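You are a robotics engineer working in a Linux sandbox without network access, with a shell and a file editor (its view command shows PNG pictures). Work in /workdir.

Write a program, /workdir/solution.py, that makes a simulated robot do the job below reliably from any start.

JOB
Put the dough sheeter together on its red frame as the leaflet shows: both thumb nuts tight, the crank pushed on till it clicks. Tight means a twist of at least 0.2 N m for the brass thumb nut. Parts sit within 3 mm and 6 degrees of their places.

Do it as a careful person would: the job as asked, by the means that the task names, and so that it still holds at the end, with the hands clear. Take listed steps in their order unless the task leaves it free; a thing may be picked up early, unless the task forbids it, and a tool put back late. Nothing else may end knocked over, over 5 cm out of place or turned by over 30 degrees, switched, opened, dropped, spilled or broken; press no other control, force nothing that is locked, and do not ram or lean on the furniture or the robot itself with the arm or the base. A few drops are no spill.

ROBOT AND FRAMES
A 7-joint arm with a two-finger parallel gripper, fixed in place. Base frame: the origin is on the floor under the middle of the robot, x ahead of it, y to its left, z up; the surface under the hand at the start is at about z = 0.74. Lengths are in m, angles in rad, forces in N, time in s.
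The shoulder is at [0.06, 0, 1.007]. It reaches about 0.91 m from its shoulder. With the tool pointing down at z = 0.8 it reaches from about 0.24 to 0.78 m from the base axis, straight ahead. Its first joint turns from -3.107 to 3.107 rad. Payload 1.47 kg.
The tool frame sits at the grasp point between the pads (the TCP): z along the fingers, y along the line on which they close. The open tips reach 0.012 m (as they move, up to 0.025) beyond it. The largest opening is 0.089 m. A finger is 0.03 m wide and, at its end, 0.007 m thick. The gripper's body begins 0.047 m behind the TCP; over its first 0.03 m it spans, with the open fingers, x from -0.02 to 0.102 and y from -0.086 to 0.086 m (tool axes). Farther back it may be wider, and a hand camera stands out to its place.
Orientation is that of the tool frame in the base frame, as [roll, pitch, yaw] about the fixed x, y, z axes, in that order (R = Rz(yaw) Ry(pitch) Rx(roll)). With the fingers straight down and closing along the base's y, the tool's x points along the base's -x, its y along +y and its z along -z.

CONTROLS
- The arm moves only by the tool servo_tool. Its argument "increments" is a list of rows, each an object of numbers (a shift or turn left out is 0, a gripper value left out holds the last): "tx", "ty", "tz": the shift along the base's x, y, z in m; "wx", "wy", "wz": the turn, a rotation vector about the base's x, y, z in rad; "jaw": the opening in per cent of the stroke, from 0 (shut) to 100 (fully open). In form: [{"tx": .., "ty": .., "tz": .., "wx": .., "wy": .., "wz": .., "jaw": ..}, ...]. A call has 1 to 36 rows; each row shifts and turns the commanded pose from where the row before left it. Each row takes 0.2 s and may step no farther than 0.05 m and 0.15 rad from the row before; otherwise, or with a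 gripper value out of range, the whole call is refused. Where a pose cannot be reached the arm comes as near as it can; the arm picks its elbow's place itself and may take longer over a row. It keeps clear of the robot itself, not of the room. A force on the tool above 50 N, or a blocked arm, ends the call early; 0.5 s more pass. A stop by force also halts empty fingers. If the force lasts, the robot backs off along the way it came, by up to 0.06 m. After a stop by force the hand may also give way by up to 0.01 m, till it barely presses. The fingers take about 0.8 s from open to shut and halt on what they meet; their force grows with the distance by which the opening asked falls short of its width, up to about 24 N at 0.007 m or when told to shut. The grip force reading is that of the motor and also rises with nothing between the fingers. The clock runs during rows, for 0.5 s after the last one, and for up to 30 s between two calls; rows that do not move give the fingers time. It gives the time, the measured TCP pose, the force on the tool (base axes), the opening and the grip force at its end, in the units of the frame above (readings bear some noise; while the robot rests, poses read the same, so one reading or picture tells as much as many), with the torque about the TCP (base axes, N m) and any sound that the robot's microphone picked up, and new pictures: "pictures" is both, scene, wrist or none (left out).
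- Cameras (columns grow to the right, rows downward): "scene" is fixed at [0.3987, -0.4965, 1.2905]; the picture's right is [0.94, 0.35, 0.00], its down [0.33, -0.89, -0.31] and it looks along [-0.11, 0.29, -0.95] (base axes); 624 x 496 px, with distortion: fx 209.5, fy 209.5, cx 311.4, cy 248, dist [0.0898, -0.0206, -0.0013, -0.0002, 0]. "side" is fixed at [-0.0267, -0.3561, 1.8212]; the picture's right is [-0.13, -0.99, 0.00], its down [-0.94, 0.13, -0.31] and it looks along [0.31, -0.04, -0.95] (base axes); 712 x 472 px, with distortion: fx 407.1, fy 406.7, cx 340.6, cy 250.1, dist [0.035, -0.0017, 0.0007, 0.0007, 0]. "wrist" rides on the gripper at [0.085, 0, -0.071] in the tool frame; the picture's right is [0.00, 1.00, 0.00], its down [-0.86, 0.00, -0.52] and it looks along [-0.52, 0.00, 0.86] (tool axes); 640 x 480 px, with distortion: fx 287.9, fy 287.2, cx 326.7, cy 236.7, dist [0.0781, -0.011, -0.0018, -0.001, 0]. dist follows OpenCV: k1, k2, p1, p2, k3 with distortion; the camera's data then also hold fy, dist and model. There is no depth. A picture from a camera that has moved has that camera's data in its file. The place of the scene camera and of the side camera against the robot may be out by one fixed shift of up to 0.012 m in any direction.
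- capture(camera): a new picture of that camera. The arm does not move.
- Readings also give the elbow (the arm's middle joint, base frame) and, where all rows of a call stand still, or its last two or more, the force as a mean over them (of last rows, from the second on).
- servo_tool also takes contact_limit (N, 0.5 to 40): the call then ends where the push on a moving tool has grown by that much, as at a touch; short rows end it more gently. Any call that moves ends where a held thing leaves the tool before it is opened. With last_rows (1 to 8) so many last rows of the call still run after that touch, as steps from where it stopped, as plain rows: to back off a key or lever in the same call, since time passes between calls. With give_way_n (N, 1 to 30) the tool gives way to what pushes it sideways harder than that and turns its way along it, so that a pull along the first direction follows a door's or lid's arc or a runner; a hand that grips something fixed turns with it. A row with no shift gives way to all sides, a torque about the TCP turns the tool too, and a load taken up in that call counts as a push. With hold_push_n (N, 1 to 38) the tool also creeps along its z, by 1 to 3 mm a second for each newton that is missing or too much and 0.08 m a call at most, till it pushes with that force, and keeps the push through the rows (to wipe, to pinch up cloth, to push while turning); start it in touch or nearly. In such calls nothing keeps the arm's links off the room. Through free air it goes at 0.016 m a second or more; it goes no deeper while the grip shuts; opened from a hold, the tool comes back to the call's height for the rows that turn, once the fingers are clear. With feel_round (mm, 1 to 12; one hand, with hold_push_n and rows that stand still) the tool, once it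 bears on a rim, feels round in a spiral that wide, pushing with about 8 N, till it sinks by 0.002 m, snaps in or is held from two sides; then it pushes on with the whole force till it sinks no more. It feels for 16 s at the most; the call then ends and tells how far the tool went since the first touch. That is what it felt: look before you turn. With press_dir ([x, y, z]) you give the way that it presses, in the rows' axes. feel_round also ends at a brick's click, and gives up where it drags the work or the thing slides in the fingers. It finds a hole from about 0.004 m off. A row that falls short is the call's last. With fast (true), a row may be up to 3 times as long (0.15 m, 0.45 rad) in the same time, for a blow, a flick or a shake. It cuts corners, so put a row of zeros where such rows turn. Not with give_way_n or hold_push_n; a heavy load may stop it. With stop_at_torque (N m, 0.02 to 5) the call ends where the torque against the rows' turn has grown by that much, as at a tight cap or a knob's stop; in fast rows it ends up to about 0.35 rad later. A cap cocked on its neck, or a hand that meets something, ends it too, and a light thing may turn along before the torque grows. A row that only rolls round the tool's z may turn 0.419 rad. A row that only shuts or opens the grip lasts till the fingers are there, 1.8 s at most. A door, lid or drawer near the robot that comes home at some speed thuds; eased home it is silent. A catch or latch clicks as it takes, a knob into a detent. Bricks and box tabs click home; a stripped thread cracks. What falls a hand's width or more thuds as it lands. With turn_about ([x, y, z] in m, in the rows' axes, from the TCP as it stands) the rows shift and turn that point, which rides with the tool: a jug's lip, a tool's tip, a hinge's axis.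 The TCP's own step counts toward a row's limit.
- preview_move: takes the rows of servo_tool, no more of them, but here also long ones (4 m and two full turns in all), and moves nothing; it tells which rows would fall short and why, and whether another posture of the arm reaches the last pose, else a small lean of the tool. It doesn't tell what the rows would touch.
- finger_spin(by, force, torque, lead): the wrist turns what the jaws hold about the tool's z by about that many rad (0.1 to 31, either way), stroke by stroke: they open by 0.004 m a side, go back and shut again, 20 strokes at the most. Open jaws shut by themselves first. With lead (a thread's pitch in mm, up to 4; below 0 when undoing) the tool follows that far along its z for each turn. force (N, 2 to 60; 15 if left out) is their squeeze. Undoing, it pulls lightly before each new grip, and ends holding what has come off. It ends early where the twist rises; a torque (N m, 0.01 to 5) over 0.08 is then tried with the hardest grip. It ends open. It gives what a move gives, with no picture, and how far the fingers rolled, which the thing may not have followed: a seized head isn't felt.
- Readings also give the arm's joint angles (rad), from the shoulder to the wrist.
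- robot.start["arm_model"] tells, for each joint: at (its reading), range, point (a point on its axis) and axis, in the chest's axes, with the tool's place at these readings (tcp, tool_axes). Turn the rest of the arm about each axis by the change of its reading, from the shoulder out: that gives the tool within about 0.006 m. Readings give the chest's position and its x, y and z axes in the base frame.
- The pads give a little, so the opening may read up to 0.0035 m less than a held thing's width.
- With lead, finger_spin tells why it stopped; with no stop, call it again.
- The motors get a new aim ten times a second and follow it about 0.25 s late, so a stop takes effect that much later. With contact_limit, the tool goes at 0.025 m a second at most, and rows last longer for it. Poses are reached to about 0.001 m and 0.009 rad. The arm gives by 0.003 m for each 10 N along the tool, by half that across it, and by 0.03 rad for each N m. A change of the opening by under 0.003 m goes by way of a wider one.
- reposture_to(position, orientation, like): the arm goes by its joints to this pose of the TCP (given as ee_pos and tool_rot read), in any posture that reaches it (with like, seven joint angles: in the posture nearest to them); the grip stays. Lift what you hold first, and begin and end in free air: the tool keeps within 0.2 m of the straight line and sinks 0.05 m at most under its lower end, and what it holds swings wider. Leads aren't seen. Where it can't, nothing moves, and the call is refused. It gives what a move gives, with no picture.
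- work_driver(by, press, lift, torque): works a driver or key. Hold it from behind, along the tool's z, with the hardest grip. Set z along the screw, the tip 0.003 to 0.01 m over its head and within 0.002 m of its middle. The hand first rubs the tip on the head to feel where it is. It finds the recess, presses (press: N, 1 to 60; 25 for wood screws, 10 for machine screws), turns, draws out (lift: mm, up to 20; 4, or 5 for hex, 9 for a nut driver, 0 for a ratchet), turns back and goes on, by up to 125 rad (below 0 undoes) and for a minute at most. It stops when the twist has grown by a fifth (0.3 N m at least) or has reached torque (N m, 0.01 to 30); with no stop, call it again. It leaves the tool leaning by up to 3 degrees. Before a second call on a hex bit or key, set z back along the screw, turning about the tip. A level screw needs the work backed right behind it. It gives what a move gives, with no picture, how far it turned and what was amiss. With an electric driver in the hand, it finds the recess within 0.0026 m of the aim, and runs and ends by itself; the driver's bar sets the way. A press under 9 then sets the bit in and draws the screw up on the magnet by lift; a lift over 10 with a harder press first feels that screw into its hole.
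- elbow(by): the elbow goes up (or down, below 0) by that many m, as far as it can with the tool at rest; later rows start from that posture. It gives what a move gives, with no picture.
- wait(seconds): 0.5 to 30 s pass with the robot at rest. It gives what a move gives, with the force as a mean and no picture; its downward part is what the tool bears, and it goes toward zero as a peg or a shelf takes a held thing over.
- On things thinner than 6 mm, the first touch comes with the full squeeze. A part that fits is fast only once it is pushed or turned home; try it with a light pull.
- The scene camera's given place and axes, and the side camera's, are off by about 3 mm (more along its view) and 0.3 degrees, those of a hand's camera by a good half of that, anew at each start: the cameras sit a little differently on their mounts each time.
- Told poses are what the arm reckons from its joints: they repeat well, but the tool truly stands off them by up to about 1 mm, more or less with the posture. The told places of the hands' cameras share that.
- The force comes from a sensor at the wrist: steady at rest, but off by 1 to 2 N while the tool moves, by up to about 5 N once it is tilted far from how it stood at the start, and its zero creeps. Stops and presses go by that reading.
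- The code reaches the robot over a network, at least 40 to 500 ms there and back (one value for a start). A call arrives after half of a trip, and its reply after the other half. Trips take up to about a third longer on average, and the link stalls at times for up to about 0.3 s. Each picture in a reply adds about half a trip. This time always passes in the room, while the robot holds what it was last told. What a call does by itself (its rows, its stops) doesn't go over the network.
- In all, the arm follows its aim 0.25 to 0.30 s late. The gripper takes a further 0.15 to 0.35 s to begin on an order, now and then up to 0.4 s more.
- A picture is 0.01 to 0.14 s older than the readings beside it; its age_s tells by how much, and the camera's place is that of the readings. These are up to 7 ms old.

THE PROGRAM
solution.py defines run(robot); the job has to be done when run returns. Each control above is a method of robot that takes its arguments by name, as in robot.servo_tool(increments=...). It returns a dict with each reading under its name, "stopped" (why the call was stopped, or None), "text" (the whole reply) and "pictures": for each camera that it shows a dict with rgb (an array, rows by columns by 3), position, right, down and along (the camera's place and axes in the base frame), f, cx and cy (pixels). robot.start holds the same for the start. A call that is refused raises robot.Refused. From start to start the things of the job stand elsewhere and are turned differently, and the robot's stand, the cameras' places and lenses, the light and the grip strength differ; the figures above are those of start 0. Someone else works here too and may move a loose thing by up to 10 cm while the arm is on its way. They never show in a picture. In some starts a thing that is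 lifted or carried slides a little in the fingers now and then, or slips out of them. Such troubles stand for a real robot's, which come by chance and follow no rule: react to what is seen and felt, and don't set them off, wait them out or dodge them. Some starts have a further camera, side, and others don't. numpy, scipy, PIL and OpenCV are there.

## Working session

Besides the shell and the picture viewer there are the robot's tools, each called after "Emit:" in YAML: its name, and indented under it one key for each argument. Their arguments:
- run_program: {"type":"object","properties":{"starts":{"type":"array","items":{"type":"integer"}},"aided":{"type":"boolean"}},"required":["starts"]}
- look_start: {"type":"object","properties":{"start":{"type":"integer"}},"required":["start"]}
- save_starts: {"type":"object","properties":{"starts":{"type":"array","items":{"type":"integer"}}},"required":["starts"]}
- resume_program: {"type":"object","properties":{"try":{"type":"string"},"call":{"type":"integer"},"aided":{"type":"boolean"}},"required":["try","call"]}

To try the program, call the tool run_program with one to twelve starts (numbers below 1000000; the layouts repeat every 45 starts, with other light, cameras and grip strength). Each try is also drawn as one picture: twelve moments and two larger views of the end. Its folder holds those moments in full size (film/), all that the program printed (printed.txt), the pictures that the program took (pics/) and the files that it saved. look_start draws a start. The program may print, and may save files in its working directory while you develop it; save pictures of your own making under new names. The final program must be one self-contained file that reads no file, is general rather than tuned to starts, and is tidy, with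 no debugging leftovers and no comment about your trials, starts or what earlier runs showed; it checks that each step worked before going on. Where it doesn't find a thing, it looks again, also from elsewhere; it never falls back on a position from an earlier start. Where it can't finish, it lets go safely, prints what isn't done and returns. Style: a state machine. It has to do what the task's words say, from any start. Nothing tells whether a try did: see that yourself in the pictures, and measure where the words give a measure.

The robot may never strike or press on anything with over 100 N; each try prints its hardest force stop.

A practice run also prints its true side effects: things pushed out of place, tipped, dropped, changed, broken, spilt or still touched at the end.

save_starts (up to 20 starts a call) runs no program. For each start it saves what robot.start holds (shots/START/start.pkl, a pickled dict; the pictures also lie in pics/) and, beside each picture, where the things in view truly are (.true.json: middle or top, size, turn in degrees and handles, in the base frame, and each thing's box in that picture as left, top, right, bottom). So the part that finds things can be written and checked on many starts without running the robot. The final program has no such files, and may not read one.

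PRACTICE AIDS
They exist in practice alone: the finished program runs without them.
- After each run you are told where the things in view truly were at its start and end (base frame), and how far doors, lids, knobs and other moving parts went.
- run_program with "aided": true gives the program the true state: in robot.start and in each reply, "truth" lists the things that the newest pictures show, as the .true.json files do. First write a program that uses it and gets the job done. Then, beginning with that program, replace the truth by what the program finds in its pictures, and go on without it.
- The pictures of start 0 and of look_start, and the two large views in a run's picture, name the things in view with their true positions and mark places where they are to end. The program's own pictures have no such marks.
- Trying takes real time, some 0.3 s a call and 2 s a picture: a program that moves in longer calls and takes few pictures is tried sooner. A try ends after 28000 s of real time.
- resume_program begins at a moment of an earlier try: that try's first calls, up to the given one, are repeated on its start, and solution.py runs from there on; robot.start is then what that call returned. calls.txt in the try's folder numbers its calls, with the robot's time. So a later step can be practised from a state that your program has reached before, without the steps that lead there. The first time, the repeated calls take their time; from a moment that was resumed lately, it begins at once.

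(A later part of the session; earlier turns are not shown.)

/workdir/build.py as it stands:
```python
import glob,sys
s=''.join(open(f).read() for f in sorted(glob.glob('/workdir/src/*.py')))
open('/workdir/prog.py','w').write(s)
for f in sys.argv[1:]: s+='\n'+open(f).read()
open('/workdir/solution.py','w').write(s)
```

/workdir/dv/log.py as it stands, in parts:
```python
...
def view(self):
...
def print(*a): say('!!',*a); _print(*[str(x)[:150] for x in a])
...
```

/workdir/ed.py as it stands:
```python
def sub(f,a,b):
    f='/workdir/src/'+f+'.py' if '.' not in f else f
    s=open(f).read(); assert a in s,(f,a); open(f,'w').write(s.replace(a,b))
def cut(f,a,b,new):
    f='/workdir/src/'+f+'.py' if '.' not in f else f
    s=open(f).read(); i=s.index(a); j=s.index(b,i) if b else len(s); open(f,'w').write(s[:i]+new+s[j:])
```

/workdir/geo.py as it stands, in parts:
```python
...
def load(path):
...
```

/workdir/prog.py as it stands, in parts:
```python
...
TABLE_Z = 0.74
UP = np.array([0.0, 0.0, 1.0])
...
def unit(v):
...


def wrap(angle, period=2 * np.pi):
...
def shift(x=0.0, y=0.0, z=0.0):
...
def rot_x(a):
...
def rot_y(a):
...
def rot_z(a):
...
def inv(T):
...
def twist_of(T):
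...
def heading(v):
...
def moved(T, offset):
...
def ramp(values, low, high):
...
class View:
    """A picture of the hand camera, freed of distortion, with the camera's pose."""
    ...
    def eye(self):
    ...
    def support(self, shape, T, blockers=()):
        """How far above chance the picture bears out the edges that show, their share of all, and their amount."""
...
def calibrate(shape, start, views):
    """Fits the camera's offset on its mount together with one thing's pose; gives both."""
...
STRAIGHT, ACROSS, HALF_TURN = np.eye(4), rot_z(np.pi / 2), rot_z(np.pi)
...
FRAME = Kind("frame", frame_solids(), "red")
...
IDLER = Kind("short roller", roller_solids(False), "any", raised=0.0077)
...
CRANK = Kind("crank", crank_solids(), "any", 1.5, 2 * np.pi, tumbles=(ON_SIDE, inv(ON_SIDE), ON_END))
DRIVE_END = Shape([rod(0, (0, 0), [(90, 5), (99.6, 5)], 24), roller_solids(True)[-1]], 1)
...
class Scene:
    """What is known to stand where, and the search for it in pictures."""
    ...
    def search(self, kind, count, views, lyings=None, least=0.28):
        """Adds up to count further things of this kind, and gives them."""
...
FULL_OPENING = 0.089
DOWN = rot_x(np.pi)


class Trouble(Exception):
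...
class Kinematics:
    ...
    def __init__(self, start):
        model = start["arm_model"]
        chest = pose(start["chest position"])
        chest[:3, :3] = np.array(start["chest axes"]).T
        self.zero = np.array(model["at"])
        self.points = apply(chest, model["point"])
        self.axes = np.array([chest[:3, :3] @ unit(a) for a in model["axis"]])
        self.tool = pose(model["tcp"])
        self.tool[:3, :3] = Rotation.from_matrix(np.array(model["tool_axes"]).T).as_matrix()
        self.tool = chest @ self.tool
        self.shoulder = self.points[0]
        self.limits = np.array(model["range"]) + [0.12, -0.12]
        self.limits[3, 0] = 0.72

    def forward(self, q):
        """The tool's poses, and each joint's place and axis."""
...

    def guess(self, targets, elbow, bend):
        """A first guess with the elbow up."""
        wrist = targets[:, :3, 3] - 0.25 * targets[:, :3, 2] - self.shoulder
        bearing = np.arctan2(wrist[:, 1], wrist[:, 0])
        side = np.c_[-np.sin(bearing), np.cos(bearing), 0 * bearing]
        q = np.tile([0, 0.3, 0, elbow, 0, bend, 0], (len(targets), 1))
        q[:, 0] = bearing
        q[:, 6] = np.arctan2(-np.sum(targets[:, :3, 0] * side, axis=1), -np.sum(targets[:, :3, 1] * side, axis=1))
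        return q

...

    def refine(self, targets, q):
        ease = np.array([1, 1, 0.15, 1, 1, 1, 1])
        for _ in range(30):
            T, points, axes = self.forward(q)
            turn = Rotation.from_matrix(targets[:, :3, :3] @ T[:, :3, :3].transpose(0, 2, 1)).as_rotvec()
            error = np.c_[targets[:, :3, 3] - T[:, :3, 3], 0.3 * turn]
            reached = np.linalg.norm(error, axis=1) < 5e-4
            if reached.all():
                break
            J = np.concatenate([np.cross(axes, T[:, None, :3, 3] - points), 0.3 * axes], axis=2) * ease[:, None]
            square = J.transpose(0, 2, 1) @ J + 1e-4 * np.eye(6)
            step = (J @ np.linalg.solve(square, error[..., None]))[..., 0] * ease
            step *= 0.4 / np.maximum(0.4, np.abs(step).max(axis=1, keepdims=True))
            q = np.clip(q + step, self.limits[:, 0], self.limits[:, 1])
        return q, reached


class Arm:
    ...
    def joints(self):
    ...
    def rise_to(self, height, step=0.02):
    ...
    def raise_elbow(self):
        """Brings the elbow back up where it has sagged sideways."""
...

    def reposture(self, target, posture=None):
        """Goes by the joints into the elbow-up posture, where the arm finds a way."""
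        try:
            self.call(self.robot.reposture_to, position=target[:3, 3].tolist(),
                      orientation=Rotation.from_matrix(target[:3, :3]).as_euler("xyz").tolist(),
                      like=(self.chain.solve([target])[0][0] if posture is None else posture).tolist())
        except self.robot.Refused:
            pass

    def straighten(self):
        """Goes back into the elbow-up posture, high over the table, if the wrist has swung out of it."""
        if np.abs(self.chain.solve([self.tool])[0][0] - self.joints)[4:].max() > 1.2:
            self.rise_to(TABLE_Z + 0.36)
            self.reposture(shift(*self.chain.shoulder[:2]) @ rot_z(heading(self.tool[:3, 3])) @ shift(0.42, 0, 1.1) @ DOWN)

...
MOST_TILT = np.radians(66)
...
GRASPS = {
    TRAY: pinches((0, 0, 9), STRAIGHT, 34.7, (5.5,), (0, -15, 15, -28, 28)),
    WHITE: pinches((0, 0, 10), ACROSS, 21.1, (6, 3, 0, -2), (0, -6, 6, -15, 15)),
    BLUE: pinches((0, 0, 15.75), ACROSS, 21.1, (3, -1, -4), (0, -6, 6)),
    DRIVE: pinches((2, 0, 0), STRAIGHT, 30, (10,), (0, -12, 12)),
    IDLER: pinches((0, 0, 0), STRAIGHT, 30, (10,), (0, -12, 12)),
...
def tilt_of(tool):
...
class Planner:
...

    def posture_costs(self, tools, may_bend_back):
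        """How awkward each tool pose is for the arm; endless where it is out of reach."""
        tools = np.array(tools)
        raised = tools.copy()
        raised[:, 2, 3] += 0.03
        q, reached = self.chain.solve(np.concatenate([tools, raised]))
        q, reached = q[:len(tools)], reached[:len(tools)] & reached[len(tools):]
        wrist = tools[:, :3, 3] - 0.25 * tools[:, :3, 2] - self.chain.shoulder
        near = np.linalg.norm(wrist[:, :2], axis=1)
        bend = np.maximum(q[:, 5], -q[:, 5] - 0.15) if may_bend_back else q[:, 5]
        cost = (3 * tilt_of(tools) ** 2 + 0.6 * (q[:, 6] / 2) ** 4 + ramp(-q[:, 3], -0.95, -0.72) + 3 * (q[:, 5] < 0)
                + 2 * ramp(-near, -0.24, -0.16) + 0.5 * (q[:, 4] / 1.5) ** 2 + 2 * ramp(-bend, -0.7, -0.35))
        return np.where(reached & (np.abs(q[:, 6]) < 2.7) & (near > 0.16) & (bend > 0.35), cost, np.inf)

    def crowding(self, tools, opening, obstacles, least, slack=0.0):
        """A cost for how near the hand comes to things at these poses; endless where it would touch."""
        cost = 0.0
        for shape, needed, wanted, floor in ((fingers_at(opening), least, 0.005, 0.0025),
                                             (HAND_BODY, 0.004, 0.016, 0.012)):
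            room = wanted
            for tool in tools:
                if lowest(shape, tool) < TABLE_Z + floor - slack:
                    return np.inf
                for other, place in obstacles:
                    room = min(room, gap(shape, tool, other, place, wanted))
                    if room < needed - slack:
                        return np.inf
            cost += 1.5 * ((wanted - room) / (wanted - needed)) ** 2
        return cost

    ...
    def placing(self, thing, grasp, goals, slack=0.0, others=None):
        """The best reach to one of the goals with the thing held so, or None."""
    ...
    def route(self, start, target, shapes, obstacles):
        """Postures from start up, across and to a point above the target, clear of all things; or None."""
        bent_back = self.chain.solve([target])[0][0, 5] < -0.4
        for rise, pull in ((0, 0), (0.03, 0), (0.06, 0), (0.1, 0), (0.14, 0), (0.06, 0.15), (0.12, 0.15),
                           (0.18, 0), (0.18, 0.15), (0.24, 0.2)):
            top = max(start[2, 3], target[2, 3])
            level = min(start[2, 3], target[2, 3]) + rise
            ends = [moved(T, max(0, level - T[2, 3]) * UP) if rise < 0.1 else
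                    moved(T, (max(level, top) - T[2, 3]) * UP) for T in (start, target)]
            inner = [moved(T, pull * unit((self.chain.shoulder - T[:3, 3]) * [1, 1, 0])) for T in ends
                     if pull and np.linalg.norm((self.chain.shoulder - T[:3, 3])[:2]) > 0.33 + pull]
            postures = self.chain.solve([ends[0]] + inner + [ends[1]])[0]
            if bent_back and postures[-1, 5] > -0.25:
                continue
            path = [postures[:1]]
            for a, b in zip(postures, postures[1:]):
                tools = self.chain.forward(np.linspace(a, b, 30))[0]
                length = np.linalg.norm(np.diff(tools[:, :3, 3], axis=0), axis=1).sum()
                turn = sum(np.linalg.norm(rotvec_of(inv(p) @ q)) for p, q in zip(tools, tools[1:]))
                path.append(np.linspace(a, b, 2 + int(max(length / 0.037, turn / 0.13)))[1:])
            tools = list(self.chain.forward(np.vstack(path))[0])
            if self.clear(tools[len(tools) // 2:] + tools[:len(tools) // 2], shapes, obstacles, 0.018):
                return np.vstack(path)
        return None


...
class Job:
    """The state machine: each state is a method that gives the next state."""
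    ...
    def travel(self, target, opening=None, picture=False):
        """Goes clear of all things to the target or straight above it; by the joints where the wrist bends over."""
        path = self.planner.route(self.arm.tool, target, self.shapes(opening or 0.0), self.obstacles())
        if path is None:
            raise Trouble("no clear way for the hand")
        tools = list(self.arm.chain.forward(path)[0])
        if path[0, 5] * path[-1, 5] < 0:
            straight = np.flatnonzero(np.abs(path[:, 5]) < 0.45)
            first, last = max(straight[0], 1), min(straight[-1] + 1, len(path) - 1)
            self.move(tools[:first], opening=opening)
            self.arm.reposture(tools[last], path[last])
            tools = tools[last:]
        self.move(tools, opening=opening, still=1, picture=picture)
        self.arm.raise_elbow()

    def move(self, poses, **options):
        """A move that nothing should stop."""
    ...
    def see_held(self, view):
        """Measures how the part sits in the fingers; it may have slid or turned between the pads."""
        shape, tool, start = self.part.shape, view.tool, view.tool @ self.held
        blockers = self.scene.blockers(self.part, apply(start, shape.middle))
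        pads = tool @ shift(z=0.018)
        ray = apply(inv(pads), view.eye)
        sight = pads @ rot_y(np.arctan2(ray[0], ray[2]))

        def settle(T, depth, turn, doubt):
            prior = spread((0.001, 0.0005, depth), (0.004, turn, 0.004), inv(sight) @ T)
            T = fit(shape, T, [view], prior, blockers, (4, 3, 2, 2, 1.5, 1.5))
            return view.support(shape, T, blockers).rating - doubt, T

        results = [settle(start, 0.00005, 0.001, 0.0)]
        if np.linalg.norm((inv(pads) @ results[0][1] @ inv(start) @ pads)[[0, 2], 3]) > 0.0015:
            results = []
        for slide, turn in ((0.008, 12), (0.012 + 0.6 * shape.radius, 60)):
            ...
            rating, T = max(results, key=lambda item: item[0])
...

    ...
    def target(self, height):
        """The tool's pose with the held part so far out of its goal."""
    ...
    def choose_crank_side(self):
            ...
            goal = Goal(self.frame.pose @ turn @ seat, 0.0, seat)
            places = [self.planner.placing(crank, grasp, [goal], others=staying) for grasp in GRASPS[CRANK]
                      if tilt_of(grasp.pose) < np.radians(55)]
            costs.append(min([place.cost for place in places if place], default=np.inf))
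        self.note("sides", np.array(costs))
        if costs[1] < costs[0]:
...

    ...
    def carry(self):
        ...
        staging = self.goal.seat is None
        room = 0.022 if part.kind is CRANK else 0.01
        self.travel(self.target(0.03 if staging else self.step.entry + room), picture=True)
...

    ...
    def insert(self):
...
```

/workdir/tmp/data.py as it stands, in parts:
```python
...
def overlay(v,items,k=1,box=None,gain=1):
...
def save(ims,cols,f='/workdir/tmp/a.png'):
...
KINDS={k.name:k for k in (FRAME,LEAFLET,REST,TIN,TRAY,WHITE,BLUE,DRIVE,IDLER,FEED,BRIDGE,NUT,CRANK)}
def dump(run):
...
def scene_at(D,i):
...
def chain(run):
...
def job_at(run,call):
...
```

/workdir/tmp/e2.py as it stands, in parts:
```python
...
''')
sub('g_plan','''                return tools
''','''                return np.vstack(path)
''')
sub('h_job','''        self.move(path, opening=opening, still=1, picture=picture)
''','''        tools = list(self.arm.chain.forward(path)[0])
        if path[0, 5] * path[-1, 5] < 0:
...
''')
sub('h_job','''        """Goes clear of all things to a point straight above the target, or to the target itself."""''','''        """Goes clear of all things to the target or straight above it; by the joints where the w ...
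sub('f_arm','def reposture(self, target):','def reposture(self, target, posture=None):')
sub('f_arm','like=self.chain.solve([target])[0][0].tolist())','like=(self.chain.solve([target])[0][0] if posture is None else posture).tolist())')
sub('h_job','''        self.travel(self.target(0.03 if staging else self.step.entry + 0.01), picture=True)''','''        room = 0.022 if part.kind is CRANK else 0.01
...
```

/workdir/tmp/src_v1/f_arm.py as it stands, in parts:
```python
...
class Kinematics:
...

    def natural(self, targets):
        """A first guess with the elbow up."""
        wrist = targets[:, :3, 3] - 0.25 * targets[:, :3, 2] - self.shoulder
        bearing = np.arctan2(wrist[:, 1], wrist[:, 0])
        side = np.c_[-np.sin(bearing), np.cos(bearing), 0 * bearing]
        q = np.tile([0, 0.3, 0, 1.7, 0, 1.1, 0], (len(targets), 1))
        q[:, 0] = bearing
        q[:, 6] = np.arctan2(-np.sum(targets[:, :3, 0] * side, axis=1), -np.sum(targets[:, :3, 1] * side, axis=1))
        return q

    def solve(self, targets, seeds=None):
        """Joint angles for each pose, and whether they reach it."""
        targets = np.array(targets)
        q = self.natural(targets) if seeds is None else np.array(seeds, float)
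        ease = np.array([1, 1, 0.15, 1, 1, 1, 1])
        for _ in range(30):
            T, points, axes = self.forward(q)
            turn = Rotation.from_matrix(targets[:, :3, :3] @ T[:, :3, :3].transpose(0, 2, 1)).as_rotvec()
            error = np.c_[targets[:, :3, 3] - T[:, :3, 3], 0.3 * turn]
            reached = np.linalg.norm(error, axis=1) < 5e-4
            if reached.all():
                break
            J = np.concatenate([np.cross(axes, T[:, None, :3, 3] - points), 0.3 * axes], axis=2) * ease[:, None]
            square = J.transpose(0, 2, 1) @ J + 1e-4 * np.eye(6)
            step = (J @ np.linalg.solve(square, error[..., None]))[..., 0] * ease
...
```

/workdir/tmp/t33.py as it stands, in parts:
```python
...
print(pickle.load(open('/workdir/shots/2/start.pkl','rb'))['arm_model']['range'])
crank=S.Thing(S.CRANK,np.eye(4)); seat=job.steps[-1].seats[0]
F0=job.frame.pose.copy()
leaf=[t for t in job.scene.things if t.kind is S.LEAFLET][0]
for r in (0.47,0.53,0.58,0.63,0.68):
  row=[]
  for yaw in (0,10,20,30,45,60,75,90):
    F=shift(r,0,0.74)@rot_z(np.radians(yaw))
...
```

Emit:
run_program:
  starts: [7]

```text
start 7: the program ran to its end; ended at 244 s after 90 calls; force stops 0; side effects: none; picture: runs/022_start7/film.png
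truly, at the start (base frame, m): sheeter frame middle [0.538, -0.022, 0.81], turned -12.0 degrees; crumb tray middle [0.345, -0.19, 0.749], turned 89.0 degrees; long drive roller middle [0.522, 0.223, 0.763], turned 4.0 degrees; short roller middle [0.593, 0.238, 0.763], turned 4.0 degrees; white bearing block middle [0.294, -0.066, 0.75], turned 146.0 degrees; white bearing block middle [0.426, -0.349, 0.75], turned -112.0 degrees; blue gap block middle [0.345, -0.456, 0.756], turned -57.0 degrees; feed table middle [0.344, 0.083, 0.781], turned -67.0 degrees; white bearing block middle [0.361, -0.1, 0.75], turned -110.0 degrees; white bearing block middle [0.351, -0.387, 0.75], turned -59.0 degrees; blue gap block middle [0.414, -0.2, 0.756], turned 70.0 degrees; feed table middle [0.345, 0.314, 0.781], turned -62.0 degrees; top bridge middle [0.554, -0.307, 0.755], turned 49.0 degrees; brass thumb nut middle [0.592, -0.531, 0.748], turned 137.0 degrees; brass thumb nut middle [0.298, -0.37, 0.748], turned -164.0 degrees; crank middle [0.329, -0.319, 0.771], turned -165.0 degrees
truly, at the end (base frame, m): sheeter frame middle [0.538, -0.022, 0.81], turned -12.0 degrees; crumb tray middle [0.345, -0.19, 0.749], turned 89.0 degrees; long drive roller middle [0.522, 0.223, 0.763], turned 4.0 degrees; short roller middle [0.593, 0.238, 0.763], turned 4.0 degrees; white bearing block middle [0.294, -0.066, 0.75], turned 146.0 degrees; white bearing block middle [0.426, -0.349, 0.75], turned -112.0 degrees; blue gap block middle [0.345, -0.456, 0.756], turned -57.0 degrees; feed table middle [0.344, 0.083, 0.781], turned -67.0 degrees; white bearing block middle [0.361, -0.1, 0.75], turned -110.0 degrees; white bearing block middle [0.351, -0.387, 0.75], turned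 -59.0 degrees; blue gap block middle [0.414, -0.2, 0.756], turned 70.0 degrees; feed table middle [0.345, 0.314, 0.781], turned -62.0 degrees; top bridge middle [0.554, -0.307, 0.755], turned 49.0 degrees; brass thumb nut middle [0.592, -0.531, 0.748], turned 137.0 degrees; brass thumb nut middle [0.298, -0.37, 0.748], turned -164.0 degrees; crank middle [0.329, -0.319, 0.771], turned -165.0 degrees
```

```bash
cd /workdir && sed 's/  */ /g' runs/022_start7/log.txt | cut -c1-420
```

```text
0.6 0 tilt30 cam-0.5 [False] [ 1.5 0.05 0.06 2.52 -3. -0.06 -0.06] -> [ 1.47 0.04 0.09 2.52 -3.08 -0.05 -0.08] None in [-0.42 -0.8 -0.23 0.69 -0.4 -1.56] None F[-0.4 1.4 0.4] up [ 2.36 -2.84 -0.51 -0.33] None home 0.001
0.6 0 tilt40 cam-0.6 [False] [ 1.58 -0.04 -0.01 2.68 -3. 0.2 -0. ] -> [ 2.36 -0.06 -0.81 2.69 -3.06 0.21 -0.13] None in [ 1.03 0.5 0.45 5.65 -1.86 2.46] None F[-0.2 1. 1.5] up [ 2.89 -1.62 1.06 -2.16] None home 0.001
0.6 0 tilt50 cam-0.8 [False] [ 1.57 -0.07 -0. 2.83 -3. 0.49 -0. ] -> [ 2.63 -0.17 -1.14 2.84 -3.06 0.5 -0.23] None in [-0.44 1.1 -0.1 2.05 -0.34 2.06] None F[-0.2 1. 1.7] up [ 3. -1.92 0.96 -2.08] None home 0.000
0.6 0 tilt30 cam0.5 [ True] [ 1.57 -0.01 0. 2.97 0. -0.35 -0. ] -> [ 1.5 -0.01 0.08 2.98 0.02 -0.36 -0.01] None in [-0.11 -0.4 0.28 8.19 -1.61 -2.77] None F[-0.1 1.2 0.5] up [2.88 0. 0.35 0. ] None home 0.000
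0.6 0 tilt40 cam0.6 [ True] [ 1.57 0.18 0. 3.04 0. -0.77 -0. ] -> [ 1.51 0.17 0.06 3.04 0.01 -0.75 -0.01] None in [-0. 0.2 0.01 -1.53 4.87 -2.44] None F[-0.4 0.9 1.1] up [ 3.03 -0.15 0.07 0.1 ] None home 0.000
0.6 0 tilt50 cam0.8 [ True] [ 1.57 0.46 0. 3.03 0. -1.22 -0. ] -> [ 1.53 0.47 0.04 3.03 0.01 -1.23 -0.02] None in [ 0. 0.1 0.01 3.05 0.33 -2.06] None F[-0.1 1. 1.6] up [ 3.15 -0.22 -0.29 0.17] None home 0.001
0.555 -5 tilt30 cam-0.5 [ True] [ 1.49 -0.11 -0. 2.72 -2.54 0. -0.6 ] -> [ 1.44 -0.11 0.05 2.72 -2.57 -0.01 -0.57] None in [-0.71 -0.22 0.52 0.06 0.6 -0.92] None F[0.4 1. 0.9] up [ 2.56 -2.37 -0.67 -0.72] None home 0.000
0.555 -5 tilt40 cam-0.6 [ True] [ 1.6 -0.18 -0. 2.84 -2.81 0.23 -0.23] -> [ 1.55 -0.18 0.05 2.84 -2.83 0.23 -0.2 ] None in [ 0.05 0.48 -0.16 4.91 -1.87 -0.81] None F[-0.1 1.1 1.3] up [ 2.67 -2.69 -0.37 -0.37] None home 0.001
0.555 -5 tilt50 cam-0.8 [ True] [ 1.66 -0.21 -0. 2.98 -2.86 0.51 -0.13] -> [ 1.62 -0.21 0.05 2.98 -2.87 0.51 -0.11] None in [ 0.03 0.39 -0.03 1.43 -1.34 2.53] None F[-0.4 1. 1.2] up [ 2.82 -2.71 -0.17 -0.34] None home 0.001
0.555 -5 tilt30 cam0.5 [ True] [ 1.85 -0.1 0. 3.09 0.5 -0.39 -0.14] -> [ 1.77 -0.1 0.07 3.1 0.47 -0.38 -0.12] None in [ 0.77 0.12 0.21 1.14 0.4 -1.27] None F[-0.1 1.2 0.5] up [ 2.97 0.65 0.58 -0.28] None home 0.001
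0.555 -5 tilt40 cam0.6 [False] [ 1.82 0.14 -0. 3.15 0.28 -0.85 0.07] -> [ 1.75 0.13 0.06 3.16 0.28 -0.84 0.06] None in [ 0.82 -0.81 1.09 -5.86 1.86 2.71] None F[0.4 1.1 1.2] up [ 3.16 0.34 -0.84 0.01] None home 0.001
0.555 -5 tilt50 cam0.8 [ True] [ 1.83 0.52 -0. 3.13 0.26 -1.36 0.17] REFUSED it found no way there; nothing moved
0.538 -10 tilt30 cam-0.5 [ True] [ 1.5 -0.19 -0. 2.84 -2.15 0.06 -0.9 ] -> [ 1.51 -0.19 -0.02 2.85 -2.14 0.07 -0.92] None in [-0.88 -0.04 0.27 0.24 -1.4 3.18] None F[-0.4 0.9 0.6] up [ 2.99 -0.68 0.67 -2.34] None home 0.000
0.538 -10 tilt40 cam-0.6 [ True] [ 1.65 -0.24 -0.01 2.92 -2.5 0.27 -0.43] -> [ 1.59 -0.24 0.07 2.91 -2.51 0.27 -0.41] None in [-0.18 0.05 0.55 -3.24 5.12 2.83] None F[0.2 1.1 0.9] up [ 2.78 -2.2 -0.58 -0.73] None home 0.000
0.538 -10 tilt50 cam-0.8 [ True] [ 1.78 -0.26 -0.01 3.03 -2.56 0.55 -0.26] -> [ 1.71 -0.26 0.08 3.03 -2.57 0.54 -0.23] None in [-0.16 -0.57 0.35 -1.85 -1.34 -0.21] None F[-0.4 1.2 1.7] up [ 2.94 -2.15 -0.33 -0.77] None home 0.001
0.538 -10 tilt30 cam0.5 [ True] [ 2.1 -0.09 0.01 3.07 0.95 -0.41 -0.26] REFUSED it found no way there; nothing moved
0.538 -10 tilt40 cam0.6 [False] [ 2.09 0.13 -0. 3.15 0.59 -0.83 0.14] REFUSED it found no way there; nothing moved
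0.538 -10 tilt50 cam0.8 [ True] [ 2.12 0.51 -0. 3.15 0.55 -1.29 0.34] REFUSED it found no way there; nothing moved
0.5 0 tilt30 cam-0.5 [False] [ 1.61 -0.27 -0.1 2.86 -3. -0.03 -0.17] -> [ 1.63 -0.28 -0.15 2.87 -2.97 -0.03 -0.27] None in [ 0.04 0.3 1.36 2.19 -0.41 -2.42] None F[0.2 0.8 0.7] up [ 2.66 -2.77 -0.62 -0.48] None home 0.001
0.5 0 tilt40 cam-0.6 [False] [ 1.61 -0.39 -0.07 3.02 -3. 0.19 -0.06] -> [ 1.71 -0.4 -0.23 3.02 -3.05 0.19 -0.21] None in [ 0.55 1.1 0.2 -0.2 2.13 -2.15] None F[0. 1.2 1.4] up [ 3.02 -3.02 0.16 -0.23] None home 0.000
0.5 0 tilt50 cam-0.8 [False] [ 1.58 -0.46 -0.01 3.15 -3. 0.44 -0.01] REFUSED it found no way there; nothing moved
0.5 0 tilt30 cam0.5 [False] [ 1.57 -0.55 0. 3.15 0. -0.19 -0. ] REFUSED it found no way there; nothing moved
0.5 0 tilt40 cam0.6 [False] [ 1.57 -0.07 0. 3.15 0. -0.88 -0. ] REFUSED it found no way there; nothing moved
0.5 0 tilt50 cam0.8 [False] [ 1.57 0.77 0. 3.15 0. -1.54 0. ] REFUSED it found no way there; nothing moved
0.5 -15 tilt30 cam-0.5 [ True] [ 1.58 -0.36 -0. 3.02 -1.79 0.14 -1.11] -> [ 1.54 -0.36 0.04 3.02 -1.8 0.12 -1.1 ] None in [-0.21 -0.04 0.35 1.11 1.6 4.68] None F[0.2 1.1 0.8] up [ 3.03 -0.72 0.9 -2.1 ] None home 0.000
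0.5 -15 tilt40 cam-0.6 [ True] [ 1.76 -0.39 -0.01 3.06 -2.13 0.33 -0.64] -> [ 1.71 -0.39 0.04 3.06 -2.15 0.31 -0.62] None in [ 0.03 -0.19 -0.53 0.57 -1.87 -1.22] None F[-0.3 0.9 1.3] up [ 3.16 -1.53 -0.04 -1.24] None home 0.000
0.5 -15 tilt50 cam-0.8 [ True] [ 1.96 -0.38 -0.01 3.14 -2.19 0.61 -0.4 ] -> [ 1.92 -0.37 0.04 3.14 -2.2 0.59 -0.38] None in [-0.37 0.35 -0.8 1.78 -0.34 2.83] None F[-0.7 1.2 1.7] up [ 3.16 -2.06 0.36 -0.55] None home 0.270
0.5 -15 tilt30 cam0.5 [ True] [ 2.37 -0.1 0.01 3.07 1.37 -0.46 -0.33] REFUSED it found no way there; nothing moved
0.5 -15 tilt40 cam0.6 [False] [ 2.47 0.12 0. 3.15 0.99 -0.78 0.22] REFUSED it found no way there; nothing moved
0.5 -15 tilt50 cam0.8 [False] [ 2.55 0.49 -0. 3.15 0.93 -1.13 0.56] REFUSED it found no way there; nothing moved
```

```bash
cd /workdir && cat > tmp/e3.py <<'E'
import sys; sys.path.insert(0,'/workdir')
from ed import *
cut('f_arm','    def guess(','    def refine(','''    def natural(self, targets):
        """A first guess with the elbow up."""
        wrist = targets[:, :3, 3] - 0.25 * targets[:, :3, 2] - self.shoulder
        bearing = np.arctan2(wrist[:, 1], wrist[:, 0])
        side = np.c_[-np.sin(bearing), np.cos(bearing), 0 * bearing]
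        q = np.tile([0, 0.3, 0, 1.7, 0, 1.1, 0], (len(targets), 1))
        q[:, 0] = bearing
        q[:, 6] = np.arctan2(-np.sum(targets[:, :3, 0] * side, axis=1), -np.sum(targets[:, :3, 1] * side, axis=1))
        return q

    def solve(self, targets):
        """Joint angles for each pose, and whether they reach it; the wrist turns over only where it has to."""
        targets = np.array(targets)
        guess = self.natural(targets)
        q, reached = self.refine(targets, guess)
        tucked = np.flatnonzero((q[:, 3] > 2.4) & ((q[:, 5] < 0.1) | ~reached) & (np.abs(guess[:, 6]) > 1.5))
        if len(tucked):
            guess[:, 1:] = np.c_[np.tile([-0.1, 0, 2.8, np.pi, 0.4], (len(q), 1)), wrap(guess[:, 6] - np.pi)]
            other, works = self.refine(targets[tucked], guess[tucked])
            q[tucked[works]], reached[tucked[works]] = other[works], True
        q[:, 4] = wrap(q[:, 4])
        return q, reached

''')
sub('f_arm','self.limits[3, 0] = 0.72','self.limits[3, 0], self.limits[4] = 0.72, (-4.7, 4.7)')
sub('f_arm','def reposture(self, target, posture=None):','def reposture(self, target):')
sub('f_arm','like=(self.chain.solve([target])[0][0] if posture is None else posture).tolist())','like=self.chain.solve([target])[0][0].tolist())')
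sub('f_arm','''        if np.abs(self.chain.solve([self.tool])[0][0] - self.joints)[4:].max() > 1.2:
            self.rise_to(TABLE_Z + 0.36)''','''        if np.abs(self.chain.solve([self.tool])[0][0] - self.joints)[4:].max() > 1.2 or abs(self.joints[4]) > TURNED_OVER:
            self.rise_to(TABLE_Z + 0.36)''')
sub('f_arm','DOWN = rot_x(np.pi)\n','DOWN = rot_x(np.pi)\nTURNED_OVER = 2.0\n')
sub('g_plan','def posture_costs(self, tools, may_bend_back):','def posture_costs(self, tools, may_tuck):')
cut('g_plan','        bend = np.maximum(q[:, 5]','    def crowding(','''        cost = (3 * tilt_of(tools) ** 2 + 0.6 * (q[:, 6] / 2) ** 4 + ramp(-q[:, 3], -0.95, -0.72)
                + 2 * ramp(-near, -0.24, -0.16) + 0.5 * (q[:, 4] / 1.5) ** 2 + 3.3 * ramp(-q[:, 5], -0.7, -0.12))
        wrist_free = q[:, 5] > 0.12 if may_tuck else (q[:, 5] > 0.35) & (np.abs(q[:, 4]) < TURNED_OVER)
        return np.where(reached & (np.abs(q[:, 6]) < 2.7) & (near > 0.16) & wrist_free, cost, np.inf)

''')
cut('g_plan','        """Postures from start up','            path = [postures[:1]]','''        """Poses from start up, across and to the target or a point above it, clear of all things; or None."""
        tucked = abs(self.chain.solve([target])[0][0, 4]) > TURNED_OVER
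        for rise, pull in ((0, 0), (0.03, 0), (0.06, 0), (0.1, 0), (0.14, 0), (0.06, 0.15), (0.12, 0.15),
                           (0.18, 0), (0.18, 0.15), (0.24, 0.2)):
            top = max(start[2, 3], target[2, 3])
            level = min(start[2, 3], target[2, 3]) + rise
            ends = [moved(T, max(0, level - T[2, 3]) * UP) if rise < 0.1 else
                    moved(T, (max(level, top) - T[2, 3]) * UP) for T in (start, target)]
            if tucked:
                ends[1] = shift(*ends[1][:3, 3]) @ rot_z(heading(target[:3, 3])) @ DOWN
            inner = [moved(T, pull * unit((self.chain.shoulder - T[:3, 3]) * [1, 1, 0])) for T in ends
                     if pull and np.linalg.norm((self.chain.shoulder - T[:3, 3])[:2]) > 0.33 + pull]
            postures = self.chain.solve([ends[0]] + inner + [ends[1]] + [target] * int(tucked))[0]
''')
sub('g_plan','return np.vstack(path)','return tools')
cut('h_job','        tools = list(self.arm.chain.forward(path)[0])','        self.arm.raise_elbow()','''        self.move(path, opening=opening, still=1, picture=picture)
''')
sub('h_job','"""Goes clear of all things to the target or straight above it; by the joints where the wrist bends over."""','"""Goes clear of all things to a point straight above the target, or to the target itself."""')
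sub('h_job','room = 0.022 if part.kind is CRANK else 0.01','room = 0.025 if part.kind is CRANK else 0.01')
E
python3 tmp/e3.py && python3 build.py dv/log.py && cd tmp && sed -i 's/(0.47,0.53,0.58,0.63,0.68)/(0.47,0.5,0.53,0.56,0.6,0.68)/; s/(0,10,20,30,45,60,75,90)/(0,-5,10,-15,20,30,45)/' t33.py && OMP_NUM_THREADS=1 python3 t33.py
```

```text
[[-3.05433, 3.05433], [-2.02458, 2.05949], [-3.05433, 3.05433], [-0.05236, 3.15905], [-3.05433, 3.05433], [-1.65806, 3.10669], [-3.05433, 3.05433]]
0.47 - | - | - | - | - | N3.5/40 1.6,0.6 | N1.8/40 1.2,0.7
0.5 - | - | - | N6.4/40 -2.3,0.3 | N5.3/50 2.1,0.6 | N3.1/40 1.7,0.5 | N1.8/40 1.3,0.7
0.53 - | - | N6.7/40 2.6,0.3 | N5.8/40 -2.3,0.3 | N4.8/40 2.1,0.4 | N3.0/50 1.8,0.7 | N1.9/40 1.3,0.7
0.56 - | - | N6.0/40 2.6,0.3 | N5.1/40 -2.3,0.3 | N4.3/50 2.2,0.6 | N3.0/50 1.8,0.7 | N2.0/40 1.3,0.7
0.6 - | - | N5.3/50 2.7,0.5 | N4.5/50 -2.4,0.5 | N4.1/50 2.2,0.6 | N3.2/50 1.9,0.7 | N2.0/40 1.3,0.7
0.68 - | - | N5.4/50 2.7,0.4 | N5.0/50 -2.4,0.5 | N4.5/50 2.2,0.5 | N3.6/50 1.9,0.6 | N2.1/40 1.2,0.7
```

```bash
cd /workdir && cat > tmp/t36.py <<'E'
from data import *
S,job=job_at('020_start4',94)
ch=job.arm.chain; seat=job.steps[-1].seats[0]; print(ch.limits)
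for r,yaw in ((0.6,0),(0.555,-5)):
  F=shift(r,0,0.74)@rot_z(np.radians(yaw))
  for g in S.GRASPS[S.CRANK]:
        tool=F@HALF_TURN@seat@g.pose
        if S.tilt_of(tool)>np.radians(62) or S.tilt_of(g.pose)>np.radians(65) or tool[2,0]>0: continue
        print(r,yaw,round(np.degrees(S.tilt_of(tool))),*ch.solve([tool,moved(tool,0.03*UP)]),ch.natural(np.array([tool])))
E
cd tmp && OMP_NUM_THREADS=1 python3 t36.py
```

```text
[[-2.93  2.93]
 [-1.9   1.94]
 [-2.93  2.93]
 [ 0.72  3.04]
 [-2.93  2.93]
 [-1.54  2.99]
 [-2.93  2.93]]
0.6 0 30 [[ 0.02  0.07 -0.03  2.86 -0.02 -0.31 -2.93]
 [-0.11 -0.07  0.06  2.86 -0.15 -0.18 -2.93]] [False False] [[-0.    0.3   0.    1.7   0.    1.1  -3.14]]
0.6 0 40 [[ 0.02  0.22 -0.02  2.93 -0.01 -0.7  -2.93]
 [-0.01  0.05  0.01  2.95 -0.   -0.56 -2.93]] [False False] [[ 0.    0.3   0.    1.7   0.    1.1  -3.14]]
0.6 0 50 [[ 0.03  0.45 -0.03  2.93 -0.01 -1.11 -2.93]
 [ 0.01  0.26 -0.01  2.98 -0.   -0.98 -2.93]] [False False] [[ 0.    0.3   0.    1.7   0.    1.1  -3.14]]
0.6 0 60 [[ 0.05  0.72 -0.05  2.88 -0.   -1.5  -2.93]
 [ 0.03  0.55 -0.03  2.95 -0.   -1.4  -2.93]] [False False] [[ 0.    0.3   0.    1.7   0.    1.1  -3.14]]
0.555 -5 30 [[ 0.05 -0.02  0.16  2.99  0.41 -0.36 -2.93]
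 [ 0.13 -0.14  0.23  2.9   1.11 -0.21  2.46]] [False  True] [[ 0.09  0.3   0.    1.7   0.    1.1  -2.99]]
0.555 -5 40 [[-0.01  0.17  0.21  3.04  0.29 -0.79 -2.93]
 [-0.14 -0.06  0.35  3.04  0.3  -0.59 -2.93]] [False False] [[ 0.12  0.3   0.    1.7   0.    1.1  -2.98]]
0.555 -5 50 [[-0.04  0.48  0.23  3.04  0.28 -1.26 -2.93]
 [-0.06  0.25  0.28  3.04  0.29 -1.08 -2.93]] [False False] [[ 0.17  0.3   0.    1.7   0.    1.1  -2.98]]
0.555 -5 60 [[ 0.02  0.8   0.18  2.97  0.27 -1.54 -2.93]
 [-0.03  0.62  0.23  3.04  0.28 -1.54 -2.93]] [False False] [[ 0.21  0.3   0.    1.7   0.    1.1  -2.99]]
```

```bash
cd /workdir/tmp && sed -i "s/^crank=S.Thing/job.arm.chain.limits[4]=(-4.7,4.7)\ncrank=S.Thing/" t33.py && OMP_NUM_THREADS=1 python3 t33.py; cat > t37.py <<'E'
from data import *
import prog as P
D=dump('020_start1'); n=14
V=[View(d['pic'],np.eye(4),d['tool'],d['opening']) for d in D[:n]]
sc=Scene(V[:11]); F=sc.search(FRAME,1,V[:11],least=0.2)[0].pose
T,e=calibrate(FRAME.shape,F,V); print(twist_of(e)*1000)
for i,d in enumerate(D[n:],n): print(i,d['call'],d.get('state'),d.get('held') is not None)
pickle.dump(e,open('e1.pkl','wb'))
E
OMP_NUM_THREADS=1 python3 t37.py; python3 ../lg.py 020_start1 | cut -c1-900
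```

```text
[[-3.05433, 3.05433], [-2.02458, 2.05949], [-3.05433, 3.05433], [-0.05236, 3.15905], [-3.05433, 3.05433], [-1.65806, 3.10669], [-3.05433, 3.05433]]
0.47 - | - | - | - | - | N3.5/40 1.6,0.6 | N1.8/40 1.2,0.7
0.5 - | - | - | N6.4/40 -2.3,0.3 | N5.3/50 2.1,0.6 | N3.1/40 1.7,0.5 | N1.8/40 1.3,0.7
0.53 N8.0/40 3.1,0.2 | N7.4/40 -2.8,0.2 | N6.7/40 2.6,0.3 | N5.8/40 -2.3,0.3 | N4.8/40 2.1,0.4 | N3.0/50 1.8,0.7 | N1.9/40 1.3,0.7
0.56 N7.3/40 3.1,0.2 | N6.7/40 -2.8,0.2 | N6.0/40 2.6,0.3 | N5.1/40 -2.3,0.3 | N4.3/50 2.2,0.6 | N3.0/50 1.8,0.7 | N2.0/40 1.3,0.7
0.6 N6.4/50 3.1,0.5 | N6.0/50 -2.9,0.5 | N5.3/50 2.7,0.5 | N4.5/50 -2.4,0.5 | N4.1/50 2.2,0.6 | N3.2/50 1.9,0.7 | N2.0/40 1.3,0.7
0.68 N6.3/50 3.1,0.4 | N5.9/50 -2.9,0.4 | N5.4/50 2.7,0.4 | N5.0/50 -2.4,0.5 | N4.5/50 2.2,0.5 | N3.6/50 1.9,0.6 | N2.1/40 1.2,0.7
[ 1.09  0.84  5.35  0.1   2.74 -0.78]
14 25 approach False
15 29 carry True
16 30 set_down True
17 36 approach False
18 40 None False
19 43 None False
20 46 find False
21 49 approach False
22 53 carry True
23 54 align True
24 58 carry True
25 59 set_down True
##### 020_start1
 cam [-0.97 -1.19 3.83 -2.72 3.82 -3.27] frame33 leafl53 tin25 topbr59 crumb55 blueb52 blueb36 thumb66 thumb51 short49 short45 longd3 rolle31 feedt56 feedt45 cra
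  sides [1.58 1.55]
 plan 4.8 g1.3 p2.4/0 p1.2/0 crumb tray: L0.62 H0.28 == set_down crumb tray cpu92 MB498 H0.34
 plan 4.2 g1.3 p1.8/0 p1.2/0 crumb tray: L-0.17 !! crumb tray, approach: it is not where it was == recover crumb tray cpu94 MB498 == find crumb tray cpu94 MB498
 plan 3.9 g1.3 p1.5/0 p1.2/0 crumb tray: L0.59 H0.2 H0.22 !! crumb tray, align: stopped in row 20: the force on the tool changed by as much as was asked; the commanded pose now lies on the rows line, as far along as th == recover crumb tray cpu105 MB498 H0.34 == set_down crumb tray cpu106 MB498 H0.32
 !! crumb tray, choose: the hand finds no way to take it == recover crumb tray cpu177 MB498
 !! crumb tray, choose: the hand finds no way to take it == recover crumb tray cpu251 MB498
 !! crumb tray, choose: the hand finds no way to take it == recover crumb tray cpu322 MB498
 !! crumb tray, choose: the hand finds no way to take it !! left: [(crumb tray, 1), (white block, 2)]
```

```bash
cd /workdir && python3 - <<'E'
from ed import *
cut('h_job','            places = [self.planner.placing(crank','        self.note("sides"','''            places = [(tilt_of(grasp.pose), self.planner.placing(crank, grasp, [goal], others=staying))
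                      for grasp in GRASPS[CRANK] if tilt_of(grasp.pose) < MOST_TILT]
            costs.append(min([place.cost + 5 * tilt ** 2 for tilt, place in places if place], default=np.inf))
''')
E
python3 build.py dv/log.py; cat > tmp/t38.py <<'E'
from data import *
import prog as P,sys
D=dump('020_start1'); e=pickle.load(open('e1.pkl','rb'))
class R: start=pickle.load(open('/workdir/shots/2/start.pkl','rb')); Refused=KeyError
ims=[]
for i in (15,22,23):
    d=D[i]; job=P.Job(R); job.scene=scene_at(D,i); job.part=[t for t,x in zip(job.scene.things,d['things']) if x[3]][0]
    job.held=inv(D[i]['grasp'][0]); job.note=lambda *a: print(*a)
    v=View(d['pic'],e,d['tool'],d['opening']); job.see_held(v)
    ims.append(overlay(v,[(job.part.shape,job.part.pose)]))
save(ims,3)
E
cd tmp; OMP_NUM_THREADS=1 python3 t38.py
```

```text
held 0.43834672799377056 [ -3.17  -0.27   0.79  -0.14 -15.78   3.24] [0.42 0.44 0.43 0.43 0.36]
held 0.4149675763718762 [-2.24  0.23  2.32  1.13 -8.85  6.25] [0.4  0.4  0.41 0.36 0.35]
held 0.3624047290577105 [-2.44 -0.    3.    1.72 33.61  2.48] [0.3  0.25 0.35 0.36 0.28]
```

View /workdir/tmp/a.png

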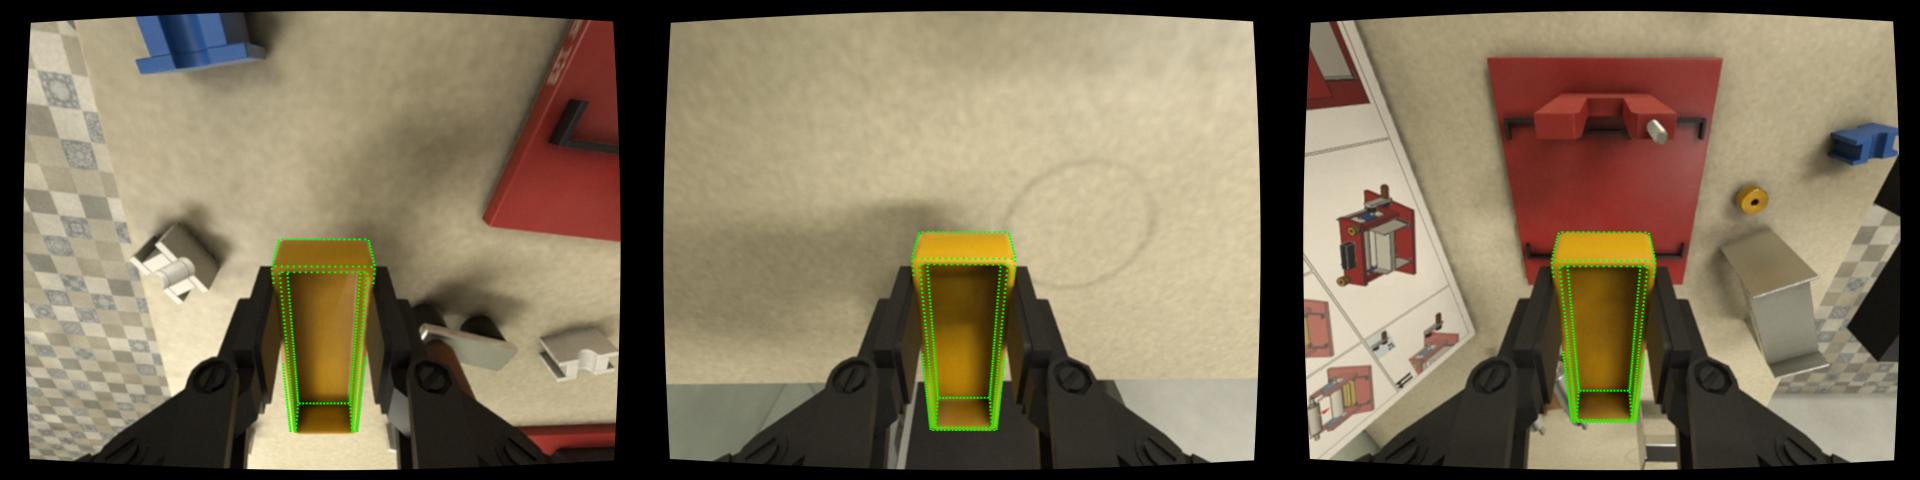

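```bash
cd /workdir && python3 - <<'E'
from ed import *
sub('h_job','''            return view.support(shape, T, blockers).rating - doubt, T
''','''            rating, _, amount = view.support(shape, T, blockers)
            return rating * min(1.0, amount / expected) - doubt, T
''')
sub('h_job','''        sight = pads @ rot_y(np.arctan2(ray[0], ray[2]))
''','''        sight = pads @ rot_y(np.arctan2(ray[0], ray[2]))
        expected = 0.85 * view.support(shape, start, blockers).amount + 1
''')
E
python3 build.py dv/log.py; cat > tmp/t39.py <<'E'
from data import *
ims=[]
for run in ['020_start0','020_start3','020_start4','013_start0','013_start2','014_start0','014_start2','015_start2','012_start2']:
  D=dump(run)
  for i,d in enumerate(D):
    if d.get('state')!='approach': continue
    p=[t for t in d['things'] if t[3]]
    if not p or 'roller' not in p[0][0]: continue
    v=d['view']; T=p[0][1]; others=[(KINDS[n].shape,P) for n,P,s,x in d['things'] if not x]
    m=[v.support(DRIVE_END,T@turn,[(IDLER.shape,T)]+others) for turn in (STRAIGHT,HALF_TURN)]
    print(run,d['call'],p[0][0],np.array(m).ravel())
    if len(ims)<4: ims.append(overlay(v,[(DRIVE_END,T),(DRIVE_END,T@HALF_TURN)]))
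save(ims,2)
E
cd tmp; OMP_NUM_THREADS=1 python3 t39.py
```

```text
020_start0 103 long drive roller [ 0.32  0.89 23.2  -0.19  0.5  30.09]
020_start0 166 short roller [-0.18  0.52 31.65 -0.08  0.89 23.08]
020_start3 61 long drive roller [ 0.41  0.89 23.01 -0.08  0.34 20.72]
020_start3 100 short roller [-0.13  0.48 28.39 -0.06  0.89 22.83]
020_start4 83 long drive roller [ 0.41  0.57 35.18 -0.07  0.89 22.91]
020_start4 122 short roller [-0.13  0.48 28.48 -0.1   0.89 22.94]
013_start2 67 long drive roller [ 0.23  0.89 19.77 -0.19  0.64 42.48]
014_start0 72 long drive roller [ 0.31  0.89 23.27 -0.19  0.48 28.95]
014_start0 111 short roller [-0.19  0.54 32.73 -0.08  0.89 23.09]
014_start2 78 long drive roller [ 0.26  0.88 18.2  -0.15  0.14 12.42]
014_start2 117 short roller [-0.24  0.48 29.03  0.    0.89 23.19]
```

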